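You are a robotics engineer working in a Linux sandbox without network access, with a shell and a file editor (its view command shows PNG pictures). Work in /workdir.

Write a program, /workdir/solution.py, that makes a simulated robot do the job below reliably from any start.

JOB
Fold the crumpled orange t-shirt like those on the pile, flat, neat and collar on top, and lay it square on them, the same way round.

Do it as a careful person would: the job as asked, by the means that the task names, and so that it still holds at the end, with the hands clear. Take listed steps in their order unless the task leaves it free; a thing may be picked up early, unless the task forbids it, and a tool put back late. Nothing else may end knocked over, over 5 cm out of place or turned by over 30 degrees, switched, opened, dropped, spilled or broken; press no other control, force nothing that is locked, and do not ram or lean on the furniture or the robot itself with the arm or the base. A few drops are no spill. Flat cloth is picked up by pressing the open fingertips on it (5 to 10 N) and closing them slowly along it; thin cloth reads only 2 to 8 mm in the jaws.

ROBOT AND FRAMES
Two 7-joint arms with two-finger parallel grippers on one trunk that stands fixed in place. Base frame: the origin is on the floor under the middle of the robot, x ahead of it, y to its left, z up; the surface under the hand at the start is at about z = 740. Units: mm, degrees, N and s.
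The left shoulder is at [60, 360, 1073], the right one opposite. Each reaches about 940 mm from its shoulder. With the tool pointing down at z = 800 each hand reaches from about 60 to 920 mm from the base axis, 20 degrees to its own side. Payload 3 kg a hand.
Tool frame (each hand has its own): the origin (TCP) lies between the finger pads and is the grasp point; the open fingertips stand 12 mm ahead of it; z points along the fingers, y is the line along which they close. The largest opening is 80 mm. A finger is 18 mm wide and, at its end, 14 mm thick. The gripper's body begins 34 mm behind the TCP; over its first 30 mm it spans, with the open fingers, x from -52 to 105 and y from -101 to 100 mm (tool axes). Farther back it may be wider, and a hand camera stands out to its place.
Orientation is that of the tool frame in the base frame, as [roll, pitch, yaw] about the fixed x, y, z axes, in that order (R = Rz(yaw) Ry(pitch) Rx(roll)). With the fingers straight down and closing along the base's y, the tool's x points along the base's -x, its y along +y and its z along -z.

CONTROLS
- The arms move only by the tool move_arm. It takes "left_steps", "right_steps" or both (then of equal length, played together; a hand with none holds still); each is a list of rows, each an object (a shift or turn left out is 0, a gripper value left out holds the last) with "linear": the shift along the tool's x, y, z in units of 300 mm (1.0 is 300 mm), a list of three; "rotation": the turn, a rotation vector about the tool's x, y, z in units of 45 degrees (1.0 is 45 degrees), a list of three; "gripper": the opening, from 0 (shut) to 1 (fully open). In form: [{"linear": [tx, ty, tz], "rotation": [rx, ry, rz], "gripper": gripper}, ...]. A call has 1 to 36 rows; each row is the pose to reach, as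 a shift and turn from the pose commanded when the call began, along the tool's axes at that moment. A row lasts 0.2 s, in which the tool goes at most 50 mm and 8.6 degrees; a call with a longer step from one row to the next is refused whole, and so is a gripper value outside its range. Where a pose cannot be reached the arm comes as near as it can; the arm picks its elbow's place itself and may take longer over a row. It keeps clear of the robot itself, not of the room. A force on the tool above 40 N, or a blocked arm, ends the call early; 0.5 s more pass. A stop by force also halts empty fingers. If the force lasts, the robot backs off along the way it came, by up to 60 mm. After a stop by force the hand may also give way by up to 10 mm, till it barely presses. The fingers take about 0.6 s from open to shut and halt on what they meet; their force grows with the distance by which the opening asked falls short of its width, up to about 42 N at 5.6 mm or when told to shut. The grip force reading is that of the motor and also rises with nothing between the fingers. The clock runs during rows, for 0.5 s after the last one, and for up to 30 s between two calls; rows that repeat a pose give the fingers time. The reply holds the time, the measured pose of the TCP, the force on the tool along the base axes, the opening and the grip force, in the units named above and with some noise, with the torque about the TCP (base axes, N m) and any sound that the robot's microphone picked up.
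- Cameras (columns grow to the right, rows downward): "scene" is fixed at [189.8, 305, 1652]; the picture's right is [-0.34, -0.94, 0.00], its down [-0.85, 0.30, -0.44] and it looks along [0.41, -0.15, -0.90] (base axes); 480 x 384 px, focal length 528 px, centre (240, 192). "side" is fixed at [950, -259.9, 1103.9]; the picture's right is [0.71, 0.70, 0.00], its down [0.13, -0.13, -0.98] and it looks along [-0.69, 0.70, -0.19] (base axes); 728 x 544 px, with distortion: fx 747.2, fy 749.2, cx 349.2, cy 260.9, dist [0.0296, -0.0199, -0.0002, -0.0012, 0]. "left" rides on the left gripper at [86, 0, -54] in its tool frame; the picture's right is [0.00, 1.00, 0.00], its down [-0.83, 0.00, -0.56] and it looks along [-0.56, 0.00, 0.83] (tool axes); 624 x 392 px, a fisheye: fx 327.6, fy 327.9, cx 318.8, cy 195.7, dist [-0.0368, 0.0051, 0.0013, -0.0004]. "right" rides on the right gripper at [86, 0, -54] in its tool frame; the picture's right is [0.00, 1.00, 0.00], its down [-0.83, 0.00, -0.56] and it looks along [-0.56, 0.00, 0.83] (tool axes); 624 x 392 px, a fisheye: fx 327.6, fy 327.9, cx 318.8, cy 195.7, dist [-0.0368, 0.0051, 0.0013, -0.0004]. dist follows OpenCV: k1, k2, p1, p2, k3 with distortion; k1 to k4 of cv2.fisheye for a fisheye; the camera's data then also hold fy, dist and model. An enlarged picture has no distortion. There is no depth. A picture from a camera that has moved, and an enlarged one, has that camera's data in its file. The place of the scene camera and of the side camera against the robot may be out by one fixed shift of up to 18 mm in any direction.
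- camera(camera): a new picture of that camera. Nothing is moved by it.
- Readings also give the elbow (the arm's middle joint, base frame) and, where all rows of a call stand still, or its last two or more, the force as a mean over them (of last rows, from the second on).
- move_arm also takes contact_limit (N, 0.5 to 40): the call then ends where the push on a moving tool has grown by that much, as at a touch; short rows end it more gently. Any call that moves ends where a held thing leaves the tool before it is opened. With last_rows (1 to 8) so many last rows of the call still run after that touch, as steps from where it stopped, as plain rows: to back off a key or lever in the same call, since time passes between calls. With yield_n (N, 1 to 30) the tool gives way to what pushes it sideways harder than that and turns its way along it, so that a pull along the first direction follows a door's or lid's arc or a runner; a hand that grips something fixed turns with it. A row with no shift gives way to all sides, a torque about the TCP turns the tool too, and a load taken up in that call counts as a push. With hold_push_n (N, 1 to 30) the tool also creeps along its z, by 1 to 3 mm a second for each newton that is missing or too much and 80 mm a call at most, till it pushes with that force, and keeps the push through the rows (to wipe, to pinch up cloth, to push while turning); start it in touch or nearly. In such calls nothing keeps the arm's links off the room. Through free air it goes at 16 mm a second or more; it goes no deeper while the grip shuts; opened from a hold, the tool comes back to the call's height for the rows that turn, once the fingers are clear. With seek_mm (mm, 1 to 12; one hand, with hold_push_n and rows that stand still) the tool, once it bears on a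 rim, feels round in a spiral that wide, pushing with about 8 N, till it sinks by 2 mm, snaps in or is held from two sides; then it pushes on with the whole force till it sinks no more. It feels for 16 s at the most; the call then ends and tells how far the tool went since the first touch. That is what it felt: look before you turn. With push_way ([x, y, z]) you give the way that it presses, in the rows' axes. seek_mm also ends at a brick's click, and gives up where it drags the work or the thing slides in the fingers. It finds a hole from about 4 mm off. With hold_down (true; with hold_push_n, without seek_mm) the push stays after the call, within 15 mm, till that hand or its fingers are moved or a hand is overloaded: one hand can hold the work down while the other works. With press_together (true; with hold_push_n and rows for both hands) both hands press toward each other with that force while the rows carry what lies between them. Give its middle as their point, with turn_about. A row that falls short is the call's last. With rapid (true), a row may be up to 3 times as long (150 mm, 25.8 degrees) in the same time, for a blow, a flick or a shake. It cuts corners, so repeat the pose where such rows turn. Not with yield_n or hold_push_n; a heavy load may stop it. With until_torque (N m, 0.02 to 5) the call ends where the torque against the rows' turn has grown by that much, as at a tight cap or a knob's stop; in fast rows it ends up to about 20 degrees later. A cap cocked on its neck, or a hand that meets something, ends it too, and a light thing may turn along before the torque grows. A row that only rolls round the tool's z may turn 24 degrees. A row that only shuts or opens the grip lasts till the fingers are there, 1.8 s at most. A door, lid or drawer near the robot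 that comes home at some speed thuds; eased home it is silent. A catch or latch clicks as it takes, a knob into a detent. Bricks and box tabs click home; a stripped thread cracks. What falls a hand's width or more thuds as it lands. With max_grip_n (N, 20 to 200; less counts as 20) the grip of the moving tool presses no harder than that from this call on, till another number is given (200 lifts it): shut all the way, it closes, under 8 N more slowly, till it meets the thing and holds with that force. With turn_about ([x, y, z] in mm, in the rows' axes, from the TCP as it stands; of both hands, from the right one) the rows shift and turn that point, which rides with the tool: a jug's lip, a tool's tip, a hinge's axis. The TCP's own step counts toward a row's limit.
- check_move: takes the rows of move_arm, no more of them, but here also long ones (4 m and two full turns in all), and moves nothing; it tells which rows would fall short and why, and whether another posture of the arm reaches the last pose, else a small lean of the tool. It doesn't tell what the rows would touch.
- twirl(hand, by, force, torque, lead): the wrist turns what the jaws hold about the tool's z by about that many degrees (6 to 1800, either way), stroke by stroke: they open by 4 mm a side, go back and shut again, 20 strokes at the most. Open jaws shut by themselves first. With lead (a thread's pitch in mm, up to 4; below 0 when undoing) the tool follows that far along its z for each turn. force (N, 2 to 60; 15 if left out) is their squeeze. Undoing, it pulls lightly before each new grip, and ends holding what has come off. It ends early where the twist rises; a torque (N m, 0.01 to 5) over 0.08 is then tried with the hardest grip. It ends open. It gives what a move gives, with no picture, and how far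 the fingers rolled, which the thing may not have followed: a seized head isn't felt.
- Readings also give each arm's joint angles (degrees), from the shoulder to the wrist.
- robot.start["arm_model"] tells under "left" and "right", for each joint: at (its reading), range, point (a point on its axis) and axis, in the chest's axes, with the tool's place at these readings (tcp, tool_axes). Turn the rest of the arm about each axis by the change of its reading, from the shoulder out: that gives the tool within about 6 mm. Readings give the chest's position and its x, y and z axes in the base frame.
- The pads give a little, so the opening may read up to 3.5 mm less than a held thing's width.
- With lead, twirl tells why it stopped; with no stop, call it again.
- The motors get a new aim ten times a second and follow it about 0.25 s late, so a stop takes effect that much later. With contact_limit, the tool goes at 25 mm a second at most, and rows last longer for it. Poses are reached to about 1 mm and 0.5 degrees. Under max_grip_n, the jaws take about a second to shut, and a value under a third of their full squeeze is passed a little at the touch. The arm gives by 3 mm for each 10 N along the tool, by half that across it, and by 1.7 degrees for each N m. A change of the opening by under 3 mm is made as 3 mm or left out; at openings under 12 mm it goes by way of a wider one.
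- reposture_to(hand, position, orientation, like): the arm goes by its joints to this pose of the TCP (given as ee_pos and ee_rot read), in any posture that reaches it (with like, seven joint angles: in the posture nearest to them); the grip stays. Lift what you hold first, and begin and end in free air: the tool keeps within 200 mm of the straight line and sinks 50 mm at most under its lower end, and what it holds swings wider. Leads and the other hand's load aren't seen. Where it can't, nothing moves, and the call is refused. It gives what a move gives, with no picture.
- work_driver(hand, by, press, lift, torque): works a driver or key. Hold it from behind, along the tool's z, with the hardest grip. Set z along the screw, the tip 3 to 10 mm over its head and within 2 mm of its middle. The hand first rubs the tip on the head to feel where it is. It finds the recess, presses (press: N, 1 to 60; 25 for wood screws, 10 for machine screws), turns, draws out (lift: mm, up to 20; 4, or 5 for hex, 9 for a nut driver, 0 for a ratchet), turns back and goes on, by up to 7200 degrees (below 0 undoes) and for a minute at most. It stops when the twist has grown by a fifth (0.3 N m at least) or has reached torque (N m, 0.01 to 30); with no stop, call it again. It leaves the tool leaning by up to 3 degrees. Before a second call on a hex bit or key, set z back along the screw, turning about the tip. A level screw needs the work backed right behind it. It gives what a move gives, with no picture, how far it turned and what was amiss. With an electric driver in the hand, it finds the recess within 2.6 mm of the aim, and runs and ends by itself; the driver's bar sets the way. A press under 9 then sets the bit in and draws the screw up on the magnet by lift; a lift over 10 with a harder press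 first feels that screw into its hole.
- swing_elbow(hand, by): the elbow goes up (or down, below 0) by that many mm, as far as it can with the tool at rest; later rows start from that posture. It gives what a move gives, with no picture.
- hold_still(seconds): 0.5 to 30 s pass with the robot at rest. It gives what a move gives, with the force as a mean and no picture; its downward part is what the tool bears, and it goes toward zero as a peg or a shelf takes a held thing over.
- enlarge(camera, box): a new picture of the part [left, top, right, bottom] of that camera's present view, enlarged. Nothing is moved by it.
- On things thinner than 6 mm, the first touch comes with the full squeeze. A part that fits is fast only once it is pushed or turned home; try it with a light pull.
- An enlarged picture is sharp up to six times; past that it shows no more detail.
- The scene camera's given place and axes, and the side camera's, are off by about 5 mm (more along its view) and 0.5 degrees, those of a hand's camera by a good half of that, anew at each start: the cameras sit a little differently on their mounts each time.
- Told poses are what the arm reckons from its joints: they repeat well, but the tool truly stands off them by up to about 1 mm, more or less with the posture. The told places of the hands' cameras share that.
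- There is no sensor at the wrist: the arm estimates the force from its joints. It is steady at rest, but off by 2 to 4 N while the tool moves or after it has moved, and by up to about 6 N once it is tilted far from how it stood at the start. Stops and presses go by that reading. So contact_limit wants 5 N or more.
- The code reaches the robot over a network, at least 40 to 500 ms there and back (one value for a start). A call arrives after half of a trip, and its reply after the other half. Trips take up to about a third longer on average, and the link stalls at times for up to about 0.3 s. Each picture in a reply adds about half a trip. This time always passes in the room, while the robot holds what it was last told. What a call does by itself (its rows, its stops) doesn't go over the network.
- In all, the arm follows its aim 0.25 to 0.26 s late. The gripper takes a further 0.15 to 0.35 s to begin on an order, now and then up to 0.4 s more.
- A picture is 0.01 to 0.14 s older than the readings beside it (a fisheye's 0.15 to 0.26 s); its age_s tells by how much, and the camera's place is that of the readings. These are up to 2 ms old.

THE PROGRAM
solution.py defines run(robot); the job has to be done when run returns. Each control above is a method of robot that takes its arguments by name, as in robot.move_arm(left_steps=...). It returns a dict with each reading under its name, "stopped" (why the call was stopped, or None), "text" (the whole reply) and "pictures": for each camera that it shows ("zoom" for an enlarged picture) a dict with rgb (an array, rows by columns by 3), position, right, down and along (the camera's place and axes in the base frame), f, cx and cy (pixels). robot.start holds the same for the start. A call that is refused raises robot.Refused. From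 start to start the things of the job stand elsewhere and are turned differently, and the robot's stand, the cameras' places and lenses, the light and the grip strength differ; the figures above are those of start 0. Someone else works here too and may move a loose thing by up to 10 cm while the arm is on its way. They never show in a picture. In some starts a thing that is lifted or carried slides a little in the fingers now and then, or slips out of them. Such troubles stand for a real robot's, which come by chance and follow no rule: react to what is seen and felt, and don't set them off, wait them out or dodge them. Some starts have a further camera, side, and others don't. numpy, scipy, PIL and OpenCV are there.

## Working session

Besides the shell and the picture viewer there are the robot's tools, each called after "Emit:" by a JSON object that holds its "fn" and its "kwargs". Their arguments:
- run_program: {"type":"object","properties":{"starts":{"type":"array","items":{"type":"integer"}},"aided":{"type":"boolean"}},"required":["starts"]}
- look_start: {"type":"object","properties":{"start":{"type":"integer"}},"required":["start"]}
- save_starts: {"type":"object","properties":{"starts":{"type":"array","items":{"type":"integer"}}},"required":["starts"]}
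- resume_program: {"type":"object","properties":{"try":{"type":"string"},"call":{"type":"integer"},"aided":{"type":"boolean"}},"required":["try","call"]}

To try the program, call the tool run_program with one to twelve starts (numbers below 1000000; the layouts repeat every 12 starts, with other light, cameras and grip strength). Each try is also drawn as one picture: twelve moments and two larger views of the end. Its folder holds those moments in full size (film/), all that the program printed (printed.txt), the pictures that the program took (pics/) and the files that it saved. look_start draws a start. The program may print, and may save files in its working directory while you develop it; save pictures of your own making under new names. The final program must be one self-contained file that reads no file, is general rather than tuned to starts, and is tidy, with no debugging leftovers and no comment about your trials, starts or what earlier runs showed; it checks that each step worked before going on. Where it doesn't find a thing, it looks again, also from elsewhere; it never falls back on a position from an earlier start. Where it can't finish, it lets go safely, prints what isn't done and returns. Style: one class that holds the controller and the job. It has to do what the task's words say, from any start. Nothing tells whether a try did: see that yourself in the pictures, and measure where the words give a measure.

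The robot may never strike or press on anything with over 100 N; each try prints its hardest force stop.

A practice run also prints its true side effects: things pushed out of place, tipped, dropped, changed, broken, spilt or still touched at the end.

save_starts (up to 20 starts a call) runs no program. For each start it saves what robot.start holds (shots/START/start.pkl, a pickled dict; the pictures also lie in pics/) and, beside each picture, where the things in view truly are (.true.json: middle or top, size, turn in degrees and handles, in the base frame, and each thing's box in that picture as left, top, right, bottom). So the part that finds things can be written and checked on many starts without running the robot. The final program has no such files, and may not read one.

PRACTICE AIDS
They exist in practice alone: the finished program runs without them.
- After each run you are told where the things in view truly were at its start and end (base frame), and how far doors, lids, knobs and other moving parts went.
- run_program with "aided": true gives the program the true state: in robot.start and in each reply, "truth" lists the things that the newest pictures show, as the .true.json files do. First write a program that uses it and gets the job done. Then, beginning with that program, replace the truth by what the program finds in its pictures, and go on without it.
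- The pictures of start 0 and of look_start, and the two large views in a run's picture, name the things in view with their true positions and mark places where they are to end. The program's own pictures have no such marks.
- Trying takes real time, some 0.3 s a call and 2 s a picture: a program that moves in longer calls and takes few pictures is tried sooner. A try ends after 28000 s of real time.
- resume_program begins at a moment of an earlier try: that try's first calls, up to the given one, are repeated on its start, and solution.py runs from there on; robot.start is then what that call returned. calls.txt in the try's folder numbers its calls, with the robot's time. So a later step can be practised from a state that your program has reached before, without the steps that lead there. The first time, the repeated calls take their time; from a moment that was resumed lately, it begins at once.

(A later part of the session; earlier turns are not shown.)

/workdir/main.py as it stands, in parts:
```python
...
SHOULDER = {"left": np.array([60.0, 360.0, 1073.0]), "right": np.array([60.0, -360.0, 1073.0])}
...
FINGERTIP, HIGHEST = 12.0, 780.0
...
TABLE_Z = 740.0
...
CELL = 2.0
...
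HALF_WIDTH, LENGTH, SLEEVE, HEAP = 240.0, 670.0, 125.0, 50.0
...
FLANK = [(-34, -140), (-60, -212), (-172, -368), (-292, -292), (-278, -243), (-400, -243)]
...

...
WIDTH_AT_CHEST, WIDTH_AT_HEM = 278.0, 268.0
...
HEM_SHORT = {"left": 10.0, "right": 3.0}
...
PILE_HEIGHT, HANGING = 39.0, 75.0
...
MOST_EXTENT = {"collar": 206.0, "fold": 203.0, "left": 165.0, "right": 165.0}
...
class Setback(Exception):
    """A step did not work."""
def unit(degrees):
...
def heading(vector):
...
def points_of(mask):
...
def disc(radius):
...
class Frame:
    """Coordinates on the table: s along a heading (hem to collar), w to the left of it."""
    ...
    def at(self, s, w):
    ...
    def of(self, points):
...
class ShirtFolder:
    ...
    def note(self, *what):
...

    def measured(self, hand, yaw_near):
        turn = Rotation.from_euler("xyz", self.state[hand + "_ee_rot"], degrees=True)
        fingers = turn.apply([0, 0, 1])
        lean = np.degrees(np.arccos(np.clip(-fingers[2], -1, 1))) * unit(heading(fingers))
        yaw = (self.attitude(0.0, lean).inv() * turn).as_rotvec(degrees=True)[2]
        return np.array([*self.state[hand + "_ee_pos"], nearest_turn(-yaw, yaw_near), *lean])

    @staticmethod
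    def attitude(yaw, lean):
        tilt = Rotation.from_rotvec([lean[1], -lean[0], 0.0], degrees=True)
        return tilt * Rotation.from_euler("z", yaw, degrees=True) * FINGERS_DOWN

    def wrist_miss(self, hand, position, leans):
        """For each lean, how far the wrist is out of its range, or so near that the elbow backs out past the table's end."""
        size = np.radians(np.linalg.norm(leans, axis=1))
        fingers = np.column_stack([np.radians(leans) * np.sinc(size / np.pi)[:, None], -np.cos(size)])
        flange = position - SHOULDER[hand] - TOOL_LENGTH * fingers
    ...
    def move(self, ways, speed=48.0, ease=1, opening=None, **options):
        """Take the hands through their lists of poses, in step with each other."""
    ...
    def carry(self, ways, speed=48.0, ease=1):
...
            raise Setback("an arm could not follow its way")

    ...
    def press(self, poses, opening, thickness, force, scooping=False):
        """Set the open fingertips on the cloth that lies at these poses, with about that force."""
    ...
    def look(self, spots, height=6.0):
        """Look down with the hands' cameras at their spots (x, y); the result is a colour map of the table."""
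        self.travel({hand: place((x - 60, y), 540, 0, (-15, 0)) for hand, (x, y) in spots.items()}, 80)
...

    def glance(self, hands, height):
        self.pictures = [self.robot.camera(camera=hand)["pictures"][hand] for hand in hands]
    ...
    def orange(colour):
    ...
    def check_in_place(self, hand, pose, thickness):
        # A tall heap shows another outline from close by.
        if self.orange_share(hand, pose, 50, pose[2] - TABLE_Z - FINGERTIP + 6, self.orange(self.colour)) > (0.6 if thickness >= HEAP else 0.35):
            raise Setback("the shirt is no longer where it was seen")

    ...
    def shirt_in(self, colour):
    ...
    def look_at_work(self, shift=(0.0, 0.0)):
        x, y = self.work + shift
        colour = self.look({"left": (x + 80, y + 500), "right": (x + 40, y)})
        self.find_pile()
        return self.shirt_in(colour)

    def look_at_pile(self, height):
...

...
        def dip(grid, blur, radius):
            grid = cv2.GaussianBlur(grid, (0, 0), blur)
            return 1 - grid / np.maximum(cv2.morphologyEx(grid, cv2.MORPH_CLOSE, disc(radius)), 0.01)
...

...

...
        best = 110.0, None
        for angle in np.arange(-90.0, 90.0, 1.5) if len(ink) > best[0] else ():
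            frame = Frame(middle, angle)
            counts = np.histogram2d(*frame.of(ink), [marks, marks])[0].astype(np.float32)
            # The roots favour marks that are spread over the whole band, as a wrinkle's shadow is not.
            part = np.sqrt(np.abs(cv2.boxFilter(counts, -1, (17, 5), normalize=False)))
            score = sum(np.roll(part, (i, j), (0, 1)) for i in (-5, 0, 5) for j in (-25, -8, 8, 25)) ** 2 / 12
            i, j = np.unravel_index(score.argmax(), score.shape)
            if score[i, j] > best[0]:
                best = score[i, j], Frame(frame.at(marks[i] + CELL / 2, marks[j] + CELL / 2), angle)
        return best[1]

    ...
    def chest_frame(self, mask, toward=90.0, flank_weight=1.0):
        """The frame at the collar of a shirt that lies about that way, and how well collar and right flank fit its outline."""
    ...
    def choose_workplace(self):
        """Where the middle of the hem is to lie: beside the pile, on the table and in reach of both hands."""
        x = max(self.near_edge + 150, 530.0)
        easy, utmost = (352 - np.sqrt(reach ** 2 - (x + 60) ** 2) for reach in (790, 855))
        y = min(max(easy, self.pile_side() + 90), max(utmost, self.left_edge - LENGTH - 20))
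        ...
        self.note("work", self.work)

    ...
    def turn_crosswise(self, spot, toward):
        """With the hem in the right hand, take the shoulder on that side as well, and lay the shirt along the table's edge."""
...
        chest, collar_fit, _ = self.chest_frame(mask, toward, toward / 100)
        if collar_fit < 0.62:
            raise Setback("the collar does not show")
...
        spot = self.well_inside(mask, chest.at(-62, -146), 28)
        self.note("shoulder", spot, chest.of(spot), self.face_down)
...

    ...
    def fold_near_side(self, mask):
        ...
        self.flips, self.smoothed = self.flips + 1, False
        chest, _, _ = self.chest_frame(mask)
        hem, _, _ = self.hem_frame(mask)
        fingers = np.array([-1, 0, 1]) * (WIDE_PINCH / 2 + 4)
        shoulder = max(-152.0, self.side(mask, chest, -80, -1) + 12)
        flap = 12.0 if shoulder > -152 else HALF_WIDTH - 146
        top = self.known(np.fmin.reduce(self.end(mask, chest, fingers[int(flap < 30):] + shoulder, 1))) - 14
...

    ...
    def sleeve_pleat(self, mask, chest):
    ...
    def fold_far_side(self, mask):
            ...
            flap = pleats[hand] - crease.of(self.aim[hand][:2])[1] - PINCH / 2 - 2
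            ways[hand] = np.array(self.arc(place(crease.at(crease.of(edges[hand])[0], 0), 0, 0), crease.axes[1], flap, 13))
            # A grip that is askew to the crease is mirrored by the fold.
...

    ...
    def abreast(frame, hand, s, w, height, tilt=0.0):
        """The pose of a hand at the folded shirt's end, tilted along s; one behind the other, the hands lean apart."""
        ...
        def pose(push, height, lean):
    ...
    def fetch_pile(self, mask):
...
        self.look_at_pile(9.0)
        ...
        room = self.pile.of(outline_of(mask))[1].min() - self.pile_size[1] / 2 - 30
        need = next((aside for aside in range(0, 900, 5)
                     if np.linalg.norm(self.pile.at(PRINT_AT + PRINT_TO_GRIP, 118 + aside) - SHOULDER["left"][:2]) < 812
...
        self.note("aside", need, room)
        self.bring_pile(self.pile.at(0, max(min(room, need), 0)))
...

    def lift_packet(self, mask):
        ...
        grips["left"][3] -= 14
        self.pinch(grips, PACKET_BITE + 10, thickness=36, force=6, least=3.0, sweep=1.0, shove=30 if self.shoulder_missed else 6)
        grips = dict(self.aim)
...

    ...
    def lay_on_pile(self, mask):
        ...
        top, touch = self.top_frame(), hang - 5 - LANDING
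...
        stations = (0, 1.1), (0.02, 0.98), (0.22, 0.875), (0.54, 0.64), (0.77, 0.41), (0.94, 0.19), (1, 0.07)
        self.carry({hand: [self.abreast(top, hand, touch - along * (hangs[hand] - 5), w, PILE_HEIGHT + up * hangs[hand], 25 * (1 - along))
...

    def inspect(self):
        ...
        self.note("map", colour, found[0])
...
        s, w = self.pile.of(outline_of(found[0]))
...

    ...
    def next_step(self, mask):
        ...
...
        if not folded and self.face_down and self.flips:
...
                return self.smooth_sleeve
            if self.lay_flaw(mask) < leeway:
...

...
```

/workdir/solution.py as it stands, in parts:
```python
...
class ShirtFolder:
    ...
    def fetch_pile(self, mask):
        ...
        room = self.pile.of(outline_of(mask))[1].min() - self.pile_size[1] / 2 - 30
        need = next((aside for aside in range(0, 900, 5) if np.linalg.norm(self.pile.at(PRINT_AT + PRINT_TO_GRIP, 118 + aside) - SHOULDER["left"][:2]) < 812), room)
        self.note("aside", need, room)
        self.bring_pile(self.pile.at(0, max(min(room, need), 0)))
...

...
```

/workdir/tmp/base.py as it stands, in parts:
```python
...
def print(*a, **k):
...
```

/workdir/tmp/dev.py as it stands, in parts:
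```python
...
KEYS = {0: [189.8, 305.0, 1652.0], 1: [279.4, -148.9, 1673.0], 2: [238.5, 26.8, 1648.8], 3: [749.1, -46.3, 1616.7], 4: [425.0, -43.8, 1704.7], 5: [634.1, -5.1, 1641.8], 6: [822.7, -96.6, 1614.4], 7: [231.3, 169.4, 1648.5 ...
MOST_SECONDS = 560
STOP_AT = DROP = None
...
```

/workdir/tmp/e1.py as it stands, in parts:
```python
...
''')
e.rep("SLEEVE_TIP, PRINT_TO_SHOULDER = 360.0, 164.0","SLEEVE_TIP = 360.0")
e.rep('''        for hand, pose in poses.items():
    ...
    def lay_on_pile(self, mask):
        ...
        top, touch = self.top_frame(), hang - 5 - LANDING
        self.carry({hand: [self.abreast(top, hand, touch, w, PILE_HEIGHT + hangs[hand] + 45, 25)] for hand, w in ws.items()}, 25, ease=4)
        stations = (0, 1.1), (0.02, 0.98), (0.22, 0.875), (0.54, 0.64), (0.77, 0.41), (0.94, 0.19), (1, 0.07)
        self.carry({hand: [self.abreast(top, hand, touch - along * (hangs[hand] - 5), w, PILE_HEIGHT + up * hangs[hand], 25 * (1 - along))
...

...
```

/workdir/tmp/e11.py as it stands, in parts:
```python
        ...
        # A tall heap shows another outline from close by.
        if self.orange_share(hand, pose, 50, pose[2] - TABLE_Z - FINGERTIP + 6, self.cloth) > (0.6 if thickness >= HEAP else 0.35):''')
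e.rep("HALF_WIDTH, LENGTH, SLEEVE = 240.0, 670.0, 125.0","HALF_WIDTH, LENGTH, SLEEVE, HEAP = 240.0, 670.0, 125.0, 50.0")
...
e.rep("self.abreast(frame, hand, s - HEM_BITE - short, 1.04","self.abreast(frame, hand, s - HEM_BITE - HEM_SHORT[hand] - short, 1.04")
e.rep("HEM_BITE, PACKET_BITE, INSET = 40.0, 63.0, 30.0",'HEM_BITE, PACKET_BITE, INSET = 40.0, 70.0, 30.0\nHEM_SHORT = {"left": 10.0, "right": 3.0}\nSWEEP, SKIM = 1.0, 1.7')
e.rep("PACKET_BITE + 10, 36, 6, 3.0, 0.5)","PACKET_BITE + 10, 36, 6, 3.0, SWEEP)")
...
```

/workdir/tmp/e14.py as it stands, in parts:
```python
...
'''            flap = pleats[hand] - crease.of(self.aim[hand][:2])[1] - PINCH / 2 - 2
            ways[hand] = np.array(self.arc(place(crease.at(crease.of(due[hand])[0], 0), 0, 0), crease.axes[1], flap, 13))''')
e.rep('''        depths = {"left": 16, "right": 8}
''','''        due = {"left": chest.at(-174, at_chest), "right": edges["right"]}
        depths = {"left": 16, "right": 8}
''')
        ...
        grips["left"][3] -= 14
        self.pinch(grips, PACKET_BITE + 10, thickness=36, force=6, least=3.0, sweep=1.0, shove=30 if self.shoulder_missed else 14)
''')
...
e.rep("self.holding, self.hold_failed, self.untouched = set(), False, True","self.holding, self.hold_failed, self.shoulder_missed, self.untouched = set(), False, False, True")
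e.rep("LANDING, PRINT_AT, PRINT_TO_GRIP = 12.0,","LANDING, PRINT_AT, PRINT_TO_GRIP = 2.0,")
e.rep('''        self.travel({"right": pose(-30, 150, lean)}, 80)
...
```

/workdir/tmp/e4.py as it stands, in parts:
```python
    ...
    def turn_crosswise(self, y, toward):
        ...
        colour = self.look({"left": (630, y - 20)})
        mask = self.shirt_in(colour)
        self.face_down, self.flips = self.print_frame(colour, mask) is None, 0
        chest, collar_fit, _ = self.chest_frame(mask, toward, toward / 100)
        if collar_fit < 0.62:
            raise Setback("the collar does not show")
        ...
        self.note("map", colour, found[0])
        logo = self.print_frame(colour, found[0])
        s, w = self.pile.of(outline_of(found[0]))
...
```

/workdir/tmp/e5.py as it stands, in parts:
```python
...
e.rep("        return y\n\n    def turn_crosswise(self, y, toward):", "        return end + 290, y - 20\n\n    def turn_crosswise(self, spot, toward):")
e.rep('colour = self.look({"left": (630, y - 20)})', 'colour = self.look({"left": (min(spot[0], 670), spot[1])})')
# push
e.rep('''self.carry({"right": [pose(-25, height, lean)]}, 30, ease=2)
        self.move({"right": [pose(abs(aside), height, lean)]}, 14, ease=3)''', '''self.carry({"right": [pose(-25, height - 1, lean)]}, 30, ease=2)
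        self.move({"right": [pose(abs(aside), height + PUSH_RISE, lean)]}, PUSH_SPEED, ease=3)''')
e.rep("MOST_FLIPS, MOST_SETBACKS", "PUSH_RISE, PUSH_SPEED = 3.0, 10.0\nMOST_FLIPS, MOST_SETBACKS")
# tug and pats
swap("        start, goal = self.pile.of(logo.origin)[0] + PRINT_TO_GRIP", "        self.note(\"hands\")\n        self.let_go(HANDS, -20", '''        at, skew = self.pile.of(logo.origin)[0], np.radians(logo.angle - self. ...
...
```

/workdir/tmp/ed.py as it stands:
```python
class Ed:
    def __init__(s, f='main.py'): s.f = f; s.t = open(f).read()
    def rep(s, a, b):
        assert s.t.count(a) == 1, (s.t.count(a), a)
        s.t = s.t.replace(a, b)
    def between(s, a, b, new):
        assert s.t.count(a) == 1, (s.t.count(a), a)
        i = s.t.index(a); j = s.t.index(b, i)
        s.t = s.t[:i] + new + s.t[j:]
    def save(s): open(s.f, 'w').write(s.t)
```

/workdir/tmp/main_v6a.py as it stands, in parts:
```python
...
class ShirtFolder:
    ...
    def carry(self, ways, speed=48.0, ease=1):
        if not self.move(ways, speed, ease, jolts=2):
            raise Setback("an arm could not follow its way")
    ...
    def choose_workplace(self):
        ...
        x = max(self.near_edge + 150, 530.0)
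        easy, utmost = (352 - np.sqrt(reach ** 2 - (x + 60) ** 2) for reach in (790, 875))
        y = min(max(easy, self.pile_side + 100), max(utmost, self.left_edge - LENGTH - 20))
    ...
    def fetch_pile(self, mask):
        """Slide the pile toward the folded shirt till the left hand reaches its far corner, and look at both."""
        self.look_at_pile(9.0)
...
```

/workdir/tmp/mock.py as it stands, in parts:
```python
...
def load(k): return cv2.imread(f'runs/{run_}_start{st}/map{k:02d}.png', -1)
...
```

View /workdir/tmp/c.png

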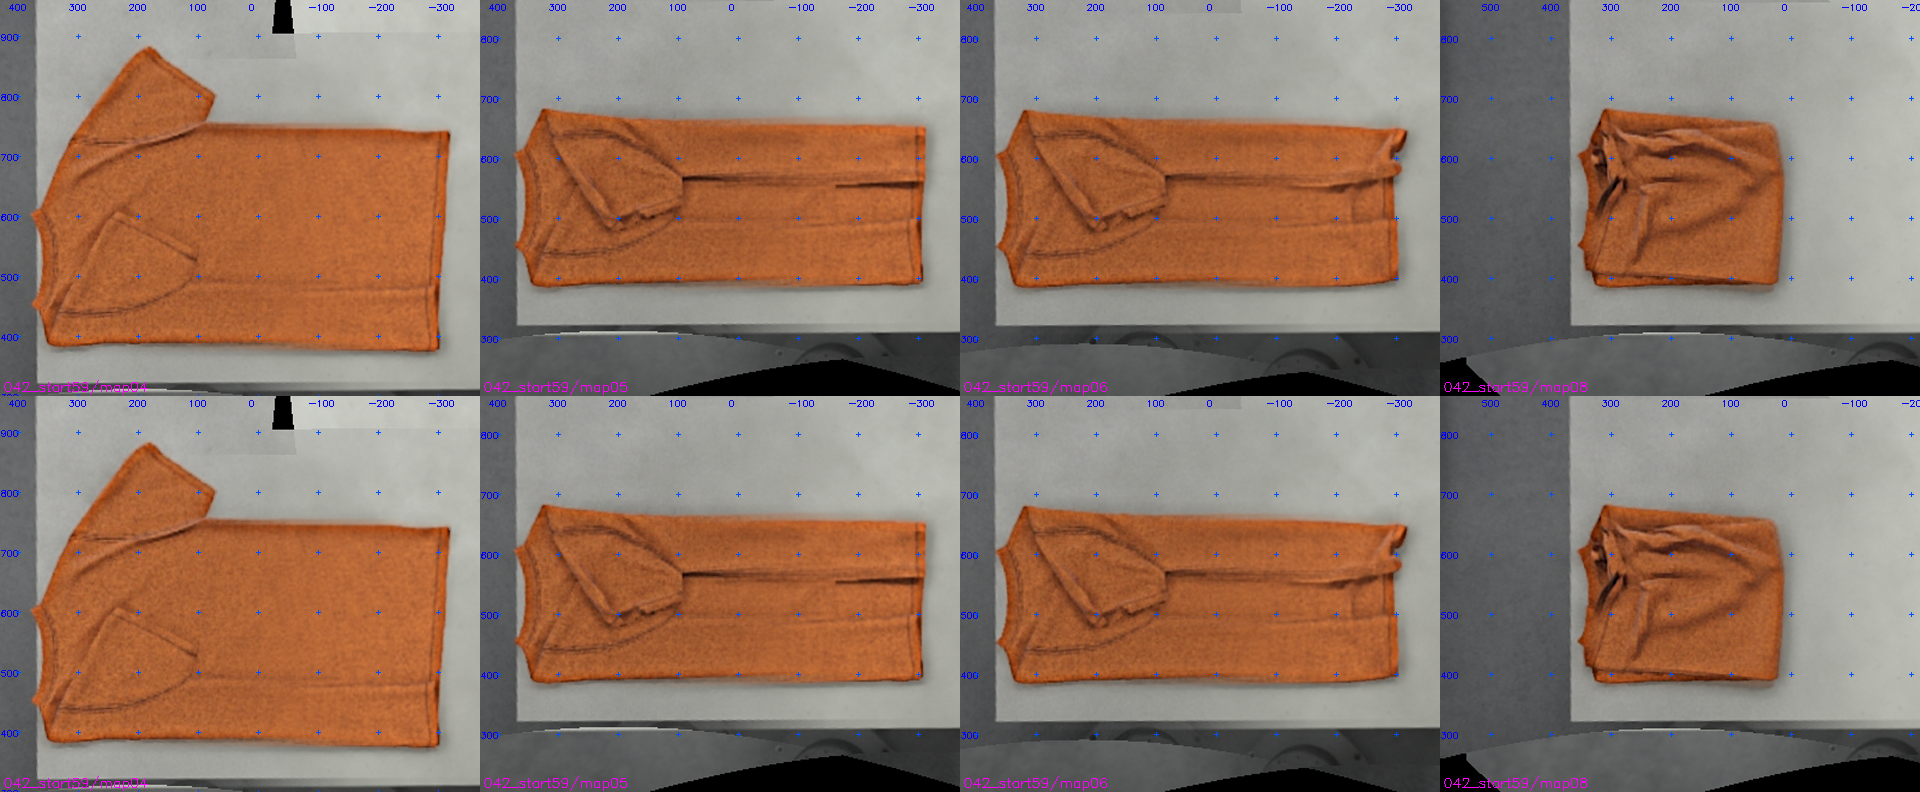

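```bash
cd /workdir; cat > tmp/e15.py <<'E'
import sys; sys.path.insert(0,'tmp')
from ed import Ed
e=Ed()
# sleeve lands at its own s
e.rep('''        due = {"left": chest.at(-174, at_chest), "right": edges["right"]}
''','')
e.rep('crease.of(due[hand])[0]','crease.of(edges[hand])[0]')
# face by the ink on the chest
e.rep('''        colour = self.glance(spots, height)
        self.cloth = self.orange(colour)
        return colour
''','''        self.colour = self.glance(spots, height)
        return self.colour
''')
e.rep('pose[2] - TABLE_Z - FINGERTIP + 6, self.cloth) > (0.6 if thickness >= HEAP else 0.35):','pose[2] - TABLE_Z - FINGERTIP + 6, self.orange(self.colour)) > (0.6 if thickness >= HEAP else 0.35):')
e.rep('''        mask = self.shirt_in(colour)
        self.face_down &= self.print_frame(colour, mask) is None
        return mask
''','''        return self.shirt_in(colour)
''')
e.between('''    @staticmethod
    def print_frame(colour, mask):''','''        best = 110.0, None''','''    def ink(self, mask):
        """The points of the last look that are both darker and paler than the cloth around them."""
        def dip(grid, blur, radius):
            grid = cv2.GaussianBlur(grid, (0, 0), blur)
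            return 1 - grid / np.maximum(cv2.morphologyEx(grid, cv2.MORPH_CLOSE, disc(radius)), 0.01)
        red, blue = self.colour[..., 0], self.colour[..., 2]
        marked = np.minimum(dip(red, 0.8, 14), dip((red - blue) / (self.colour.sum(axis=2) + 20), 1.2, 20)) > 0.13
        return points_of(marked & (cv2.erode(mask.astype(np.uint8), disc(14)) > 0))

    def shows_back(self, mask, chest):
        """Whether no part of the print is to be seen at its place below the collar."""
        s, w = chest.of(self.ink(mask))
        marks = np.count_nonzero((np.abs(s + COLLAR_TO_PRINT) < 32) & (np.abs(w) < 90))
        self.note("ink", marks)
        return marks < 28

    def print_frame(self, mask):
        """The frame of the whole print, or None."""
        ink, middle, marks = self.ink(mask), points_of(mask).mean(axis=0), np.arange(-400.0, 401.0, CELL)
''')
e.rep('SLEEVE_TIP = 360.0','SLEEVE_TIP, COLLAR_TO_PRINT = 360.0, 185.0')
e.rep('''        colour = self.look({"left": (min(spot[0], 670), spot[1])})
        mask = self.shirt_in(colour)
        self.face_down, self.flips = self.print_frame(colour, mask) is None, 0
        chest, collar_fit, _ = self.chest_frame(mask, toward, toward / 100)
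        if collar_fit < 0.62:
            raise Setback("the collar does not show")
''','''        mask = self.shirt_in(self.look({"left": (min(spot[0], 670), spot[1])}))
        chest, collar_fit, _ = self.chest_frame(mask, toward, toward / 100)
        if collar_fit < 0.62:
            raise Setback("the collar does not show")
        self.face_down, self.flips = self.shows_back(mask, chest), 0
''')
e.rep('logo = self.print_frame(colour, found[0])','logo = self.print_frame(found[0])')
e.rep('''        if not folded and self.face_down and self.flips:
            if not self.smoothed and 28 < self.sleeve_pleat(mask, self.chest_frame(mask)[0]) < 95:
''','''        chest, _, _ = self.chest_frame(mask)
        self.face_down &= self.shows_back(mask, chest)
        if not folded and self.face_down and self.flips:
            if not self.smoothed and 28 < self.sleeve_pleat(mask, chest) < 95:
''')
# room between the arms
e.rep('for reach in (790, 875))','for reach in (790, 855))')
e.rep('if not self.move(ways, speed, ease, jolts=2):','if not self.move(ways, speed, ease, jolts=4):')
e.rep('''        need = next((aside for aside in range(0, 900, 5) if np.linalg.norm(self.pile.at(PRINT_AT + PRINT_TO_GRIP, 118 + aside) - SHOULDER["left"][:2]) < 812), room)
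''','''        need = next((aside for aside in range(0, 900, 5)
                     if np.linalg.norm(self.pile.at(PRINT_AT + PRINT_TO_GRIP, 118 + aside) - SHOULDER["left"][:2]) < 812
                     and np.linalg.norm(self.pile.at(-245, 112 + aside) - SHOULDER["right"][:2]) > 250), room)
''')
e.rep('"""Slide the pile toward the folded shirt till the left hand reaches its far corner, and look at both."""','"""Slide the pile toward the folded shirt till the left hand can work all along it, and look at both."""')
e.rep('''        self.carry({hand: [self.abreast(top, hand, touch, w, PILE_HEIGHT + hangs[hand] + 45, 25)] for hand, w in ws.items()}, 25, ease=4)
''','''        self.move({hand: [self.abreast(top, hand, touch, w, PILE_HEIGHT + hangs[hand] + 45, 25)] for hand, w in ws.items()}, 25, ease=4, jolts=2)
''')
# bite
e.rep('HEM_BITE, PACKET_BITE, INSET = 40.0, 70.0, 30.0','HEM_BITE, PACKET_BITE, INSET = 40.0, 66.0, 30.0')
e.rep('shove=30 if self.shoulder_missed else 14','shove=30 if self.shoulder_missed else 6')
e.rep('LANDING, PRINT_AT, PRINT_TO_GRIP = 2.0,','LANDING, PRINT_AT, PRINT_TO_GRIP = 8.0,')
e.save()
E
python tmp/e15.py; grep -n "self.cloth\|print_frame" main.py | cut -c1-120; python tmp/endtab.py 037 12,14,16,19,21 | grep -E "==|inspect" | cut -c1-230; ls runs/042_start51 | grep -v png; grep -h "^share right" runs/042_start*/log.txt | awk '$4>500{print $3}' | sort -n | tail -12 | tr '\n' ' '; for d in runs/042_start*; do grep -A6 "^aside" $d/log.txt | grep -E "^(aside|share)" | head -2 | tr '\n' ' '; echo; done
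```

```text
567:    def print_frame(self, mask):
1110:        logo = self.print_frame(found[0])
== s 12
calls.txt
film
full.txt
log.txt
pics
printed.txt
solution.py
13.3 15.3 15.4 15.6 15.7 16.4 16.6 17.7 17.8 19.1 22.6 23.6 aside 0 -17.5 share left 7.0 1963 
aside 260 404.0 share right 9.7 1954 
aside 160 292.0 share right 2.7 1941 
aside 185 166.0 share right 15.7 1941 
aside 245 222.0 share right 10.7 1941 
aside 345 330.0 share right 7.7 1954 
aside 325 341.4 share right 10.5 1963 
aside 45 234.5 share right 10.6 1967 
aside 85 62.0 share right 17.8 1954 
aside 55 226.0 share right 7.4 1941 
aside 0 -18.4 share left 4.4 1963 
aside 345 484.0 share right 16.4 1941 Traceback (most recent call last):
  File "/workdir/tmp/endtab.py", line 21, in <module>
    last=(np.int32(pile.of(own[:,:2]).T).tolist(),np.int32(pile.of(cor[:,:2]).T).tolist(),np.int32(pile.of(neck[:2])).tolist(),l.split()[5])
                   ^^^^^^^
AttributeError: 'NoneType' object has no attribute 'of'
```

```bash
cd /workdir; cat > tmp/fin.py <<'E'
import sys,re,glob,numpy as np
sys.path.insert(0,'.')
from main import Frame
for r in sys.argv[1].split(','):
  for d in sorted(glob.glob(f'runs/{r}_start*')):
    L=open(d+'/log.txt').read().split('\n')
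    ins=[i for i,l in enumerate(L) if l.startswith('inspect')]
    if not ins: continue
    m=[l for l in L[:ins[-1]] if l.startswith('map')][-1]
    g=re.search(r'call \d+ (\S+) own (\[\[.*?\]\]) neck (\[.*?\]) cor (\[\[.*?\]\]) ?(.*)',m)
    if not g: continue
    p=[l for l in L[:ins[-1]] if l.startswith('pile')][-1]; v=[float(x) for x in re.findall(r'-?\d+\.?\d*',p)]
    F=Frame(v[:2],v[2]); tp=eval(g[5]) if g[5].strip() else {}
    cor=np.array(F.of(np.array(eval(g[4]))[:,:2])).T; cor=cor[np.lexsort((cor[:,1],cor[:,0]<0))] 
    c=[l for l in L[:ins[-1]] if l.startswith('truth')][-1]; c=eval(c[6:])
    print(d[5:].replace('_start',' s'),'top',g[1],'neck',np.int32(F.of(eval(g[3])[:2])),'cor',np.int32(cor).tolist(),'centre',np.int32(F.of(c[:2])),'pile',[np.int32(F.of(x[0])).tolist() for x in tp.values()],re.search(r'inspect (.*?) front',L[ins[-1]]+' front')[1])
E
python tmp/fin.py 035,036,037,042 | sed 's/  */ /g; s/, /,/g'; python - <<'E'
import json
t=json.load(open('/workdir/shots/0/pics/000_scene.true.json')); print(json.dumps(t)[:2500])
E
```

```text
{"time_s": 0.0, "things": [{"name": "orange t-shirt", "centre": [465.0, 389.0, 768.0], "corners": [[597.0, 320.0, 782.0], [566.0, 516.0, 749.0], [296.0, 610.0, 742.0], [317.0, 200.0, 752.0]], "top_z": 848.0, "own_corners": [[378.0, 175.0, 745.0], [296.0, 610.0, 742.0], [575.0, 418.0, 745.0], [549.0, 347.0, 741.0]], "lies_open": 0.27, "neck": [528.0, 412.0, 779.0], "box": [101, 221, 268, 384]}, {"name": "folded orange t-shirt", "centre": [480.0, -94.0, 769.0], "size": [286.0, 372.0, 20.0], "yaw": -89.0, "tilt": 0, "foot_top_z": [760.0, 779.0], "box": [287, 126, 480, 324]}, {"name": "folded orange t-shirt", "centre": [486.0, -102.0, 749.0], "size": [286.0, 372.0, 20.0], "yaw": -91.0, "tilt": 0, "foot_top_z": [736.0, 762.0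], "box": [322, 248, 480, 327]}]}Traceback (most recent call last):
  File "/workdir/tmp/fin.py", line 15, in <module>
    c=[l for l in L[:ins[-1]] if l.startswith('truth')][-1]; c=eval(c[6:])
      ~~~~~~~~~~~~~~~~~~~~~~~~~~~~~~~~~~~~~~~~~~~~~~~~~^^^^
IndexError: list index out of range
```

```bash
cd /workdir; python tmp/fin.py 036,037,042 2>&1| sed 's/  */ /g; s/, /,/g'
```

```text
Traceback (most recent call last):
 File "/workdir/tmp/fin.py",line 15,in <module>
 c=[l for l in L[:ins[-1]] if l.startswith('truth')][-1]; c=eval(c[6:])
 ~~~~~~~~~~~~~~~~~~~~~~~~~~~~~~~~~~~~~~~~~~~~~~~~~^^^^
IndexError: list index out of range
```

```bash
cd /workdir; python tmp/fin.py 037,042 2>&1| sed 's/  */ /g; s/, /,/g'; cat main.py tmp/dev.py > solution.py; (timeout 400 python tmp/mock.py 020 6 2>&1 | tail -8 | cut -c1-200)
```

```text
037 s12 top 808.0 neck [161 -1] cor [[136,-140],[155,132],[-174,-128],[-177,148]] centre [-22 2] pile [[8,4],[14,-2]] [17.4 -1. ] 0.0 [195. 185. 147. 149.]
037 s14 top 815.0 neck [150 0] cor [[158,-134],[157,122],[-168,-129],[-177,146]] centre [-24 3] pile [[15,0],[18,-3]] [13.3 4.8] 1.1 [185.6 179.9 155.7 144.7]
037 s16 top 816.0 neck [148 11] cor [[152,-127],[146,128],[-177,-124],[-177,140]] centre [-28 4] pile [[9,0],[15,-4]] [18.9 6.7] -4.5 [187. 181. 145. 147.]
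037 s19 top 808.0 neck [124 2] cor [[151,-133],[141,126],[-184,-134],[-171,147]] centre [-24 0] pile [[6,-2],[12,-8]] [17.2 5.7] -1.9 [179.9 184.5 153. 151.5]
037 s21 top 810.0 neck [165 4] cor [[143,-137],[154,127],[-180,-128],[-167,141]] centre [-24 4] pile [[6,2],[11,-3]] [19.7 -0. ] -4.5 [188. 182. 146. 146.]
042 s48 top 821.0 neck [151 4] cor [[161,-126],[147,132],[-165,-121],[-165,146]] centre [-21 11] pile [[10,2],[16,-5]] [ 15. -10.3] 3.2 [181.4 180.5 159.5 141.6]
042 s49 top 814.0 neck [165 -6] cor [[158,-118],[151,131],[-177,-127],[-154,152]] centre [-22 8] pile [[11,2],[17,-4]] [17.9 -8.4] -4.5 [186. 182. 159. 145.]
042 s50 top 814.0 neck [141 -24] cor [[147,-116],[145,138],[-178,-126],[-177,155]] centre [-26 8] pile [[1,0],[7,-4]] [13. -9.3] -0.5 [183.9 185.6 156.7 144.7]
042 s51 top 811.0 neck [140 -4] cor [[155,-129],[135,133],[-177,-130],[-169,153]] centre [-23 6] pile [[11,-3],[17,-8]] [11.6 4.6] -1.5 [177. 181. 162. 140.]
042 s52 top 811.0 neck [143 -21] cor [[156,-120],[160,112],[-168,-126],[-172,142]] centre [-23 7] pile [[13,0],[19,-3]] [13.3 4.9] -3.4 [177.8 178.8 153.7 136.8]
042 s53 top 819.0 neck [50 -4] cor [[95,-119],[88,127],[-202,-138],[-212,143]] centre [-78 7] pile [[5,-2],[11,-5]] None None [175. 212.1 147. 142.2]
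042 s54 top 819.0 neck [125 9] cor [[143,-124],[122,134],[-181,-110],[-170,141]] centre [-28 11] pile [[12,0],[16,-2]] [11. 4.2] -3.6 [180.1 181.5 151.1 136.2]
042 s56 top 814.0 neck [150 9] cor [[141,-122],[156,134],[-173,-123],[-170,142]] centre [-22 17] pile [[8,-7],[14,-14]] [16.8 2.9] 0.0 [175. 185. 164. 136.]
042 s57 top 814.0 neck [145 -10] cor [[146,-118],[151,130],[-180,-134],[-175,149]] centre [-26 4] pile [[9,0],[15,-5]] [13.2 -5.2] -1.5 [180. 184. 151. 143.]
042 s58 top 815.0 neck [159 2] cor [[149,-127],[155,132],[-160,-127],[-174,158]] centre [-25 13] pile [[11,1],[17,-5]] [10.9 -2.9] -2.0 [176.1 188.9 152.7 143.1]
042 s59 top 819.0 neck [104 -12] cor [[143,-136],[116,138],[-179,-117],[-149,139]] centre [-23 5] pile [[19,0],[25,-4]] [13.8 4.1] -2.9 [179.4 187.5 157.8 139.5]
pat [ -52. -116.] [90.  0.  0.]
pat [ -15. -116.] [90.  0.  0.]
pat [  58. -116.] [90.  0.  0.]
pat [  95. -116.] [90.  0.  0.]
print
inspect [11. -1.] 0.0 [182. 176. 139. 139.] front [182. 182. 182. 182. 182. 182. 182.] back [-176. -176. -176.] left [140. 140. 140.] right [-139. -139. -139.]
end
work [ 568. -172.] time 342.79999999999984
```

```bash
cd /workdir; for s in 49 54 59 53; do echo == $s; grep -B2 -A3 "passed its limit" runs/042_start$s/log.txt | sed 's/ l\[[^r]*r\[/ r[/' | cut -c1-330; done; grep -c "passed its limit" runs/03[567]_start*/log.txt | grep -v ":0" | tr '\n' ' '
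```

```text
== 49
  #294 t=542.9 (5638) r[540,-106,901] F[-1,1,0] o79.7 j[10,114,66,-35]
  #295 t=544.8 (5639) r[540,-110,758] F[-2,1,0] o79.7 j[7,112,54,-27]
  #296 t=549.1 (5673) r[540,-266,765] F[-2,1,0] o79.7 j[0,127,43,-33] !! ['stopped in row 19 (right hand): the force on the tool passed its limit at 40 N (the readings are from after the stop); the commanded pose is now the measured one']
  #298 t=551.4 (5678) r[539,-217,916] F[-1,0,0] o79.7 j[6,126,60,-43]
  #299 t=552.5 (5679) r[539,-217,981] F[-1,1,-1] o79.7 j[7,125,67,-47]
  #300 t=556.1 (5681) r[499,-422,1291] F[-1,1,-1] o79.7 j[-7,93,110,-7]
== 54
  #330 t=598.2 (6145) r[615,10,902] F[1,-1,2] o79.9 j[16,79,81,-38]
  #331 t=600.0 (6146) r[616,3,759] F[1,0,3] o79.9 j[13,77,70,-33]
  #332 t=607.0 (6202) r[634,-288,772] F[-1,1,4] o79.9 j[4,111,48,-43] !! ['stopped in row 33 (right hand): the force on the tool passed its limit at 40 N (the readings are from after the stop); the commanded pose is now the measured one']
  #334 t=609.9 (6206) r[632,-238,920] F[0,0,0] o79.9 j[10,111,62,-50]
  #335 t=610.9 (6207) r[632,-238,980] F[0,-1,0] o79.9 j[11,110,68,-54]
  #336 t=614.5 (6209) r[603,-442,1291] F[2,-2,0] o79.9 j[-4,66,115,-10]
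== 59
  #251 t=440.8 (5237) r[516,-113,902] F[1,-2,2] o79.6 j[5,120,63,-37]
  #252 t=442.6 (5238) r[516,-118,759] F[1,0,2] o79.6 j[3,118,50,-28]
  #253 t=446.0 (5274) r[523,-223,766] F[1,0,2] o79.6 j[-2,128,43,-33] !! ['stopped in row 14 (right hand): the force on the tool passed its limit at 40 N (the readings are from after the stop); the commanded pose is now the measured one']
  #255 t=448.2 (5279) r[520,-174,916] F[2,-1,1] o79.6 j[4,126,61,-42]
  #256 t=449.3 (5280) r[519,-174,980] F[1,-1,1] o79.6 j[5,125,68,-46]
  #257 t=452.9 (5282) r[488,-380,1292] F[1,0,0] o79.6 j[-9,96,110,-1]
== 53
  #199 t=408.9 (4726) r[637,14,759] F[-1,0,0] o80.0 j[14,66,76,-34]
  #200 t=416.9 (4739) r[642,-325,774] F[-1,10,22] o80.0 j[6,110,48,-43]
  #201 t=418.1 (4741) r[642,-328,774] F[-1,3,6] o80.0 j[6,111,48,-44] !! ['stopped in row 2 (right hand): the force on the tool passed its limit at 42 N (the readings are from after the stop); the commanded pose is now the measured one']
  #203 t=420.8 (4745) r[641,-279,923] F[0,0,0] o80.0 j[11,111,62,-51]
  #204 t=422.0 (4747) r[641,-278,979] F[0,0,-1] o80.0 j[12,110,67,-55]
  #205 t=425.6 (4750) r[598,-482,1291] F[0,1,-1] o80.0 j[-2,65,115,-13]
runs/035_start1/log.txt:1 runs/035_start2/log.txt:1 runs/035_start5/log.txt:1 runs/036_start1/log.txt:1 runs/036_start2/log.txt:1 runs/036_start6/log.txt:1 runs/037_start10/log.txt:1 runs/037_start13/log.txt:1 runs/037_start18/log.txt:1 
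```

```bash
cd /workdir; cat > tmp/e16.py <<'E'
import sys; sys.path.insert(0,'tmp')
from ed import Ed
e=Ed()
e.rep('self.move({"right": [pose(abs(aside), height + 3, lean)]}, 10, ease=3)','self.move({"right": [pose(abs(aside), height, lean)]}, 10, ease=3, **({"contact_limit": 18} if side < 0 else {}))')
e.rep('for most_lean in (30, 20, 20, 30, 20, 12):','for most_lean in (30, 20, 20, 30, 20, 20, 12, 12):')
e.rep('LANDING, PRINT_AT, PRINT_TO_GRIP = 8.0, 18.0, 128.0','LANDING, PRINT_AT, PRINT_TO_GRIP = 8.0, 25.0, 128.0')
e.rep('Frame(self.pile.at(0, 2), self.pile.angle + 180)','Frame(self.pile.at(0, -3), self.pile.angle + 180)')
e.rep('''        """Take the cloth between the fingers; a hand that catches too little tries again farther in."""
        for _ in range(3):
            self.press(grips, opening, thickness, force, sweep > 0)
''','''        """Take the cloth between the fingers; a hand that catches too little tries again, harder and farther in."""
        for harder in (0, 2, 3):
            self.press(grips, opening, thickness, force + harder, sweep > 0)
''')
e.rep('pose + [*14 * unit(heading(self.middle - pose[:2])), 0, 0, 0, 0]','pose + [*(4 if sweep < 0 else 14) * unit(heading(self.middle - pose[:2])), 0, 0, 0, 0]')
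e.save()
E
python tmp/e16.py; sed -i 's/^MOST_SECONDS = 560/MOST_SECONDS = 520/' tmp/dev.py; cat main.py tmp/dev.py > solution.py; cp main.py tmp/main_v12.py; (timeout 250 python tmp/mock.py 020 6 2>&1 | tail -3 | cut -c1-200) ; (timeout 250 python tmp/mock2.py 020 6 2>&1 | tail -3 | cut -c1-200)
```

```text
inspect [11.  1.] 0.0 [182. 176. 140. 140.] front [182. 182. 182. 182. 182. 182. 182.] back [-176. -176. -176.] left [141. 141. 141.] right [-141. -141. -141.]
end
work [ 568. -172.] time 343.1999999999999
length 728.0
setback the collar does not show
70.19999999999999
```

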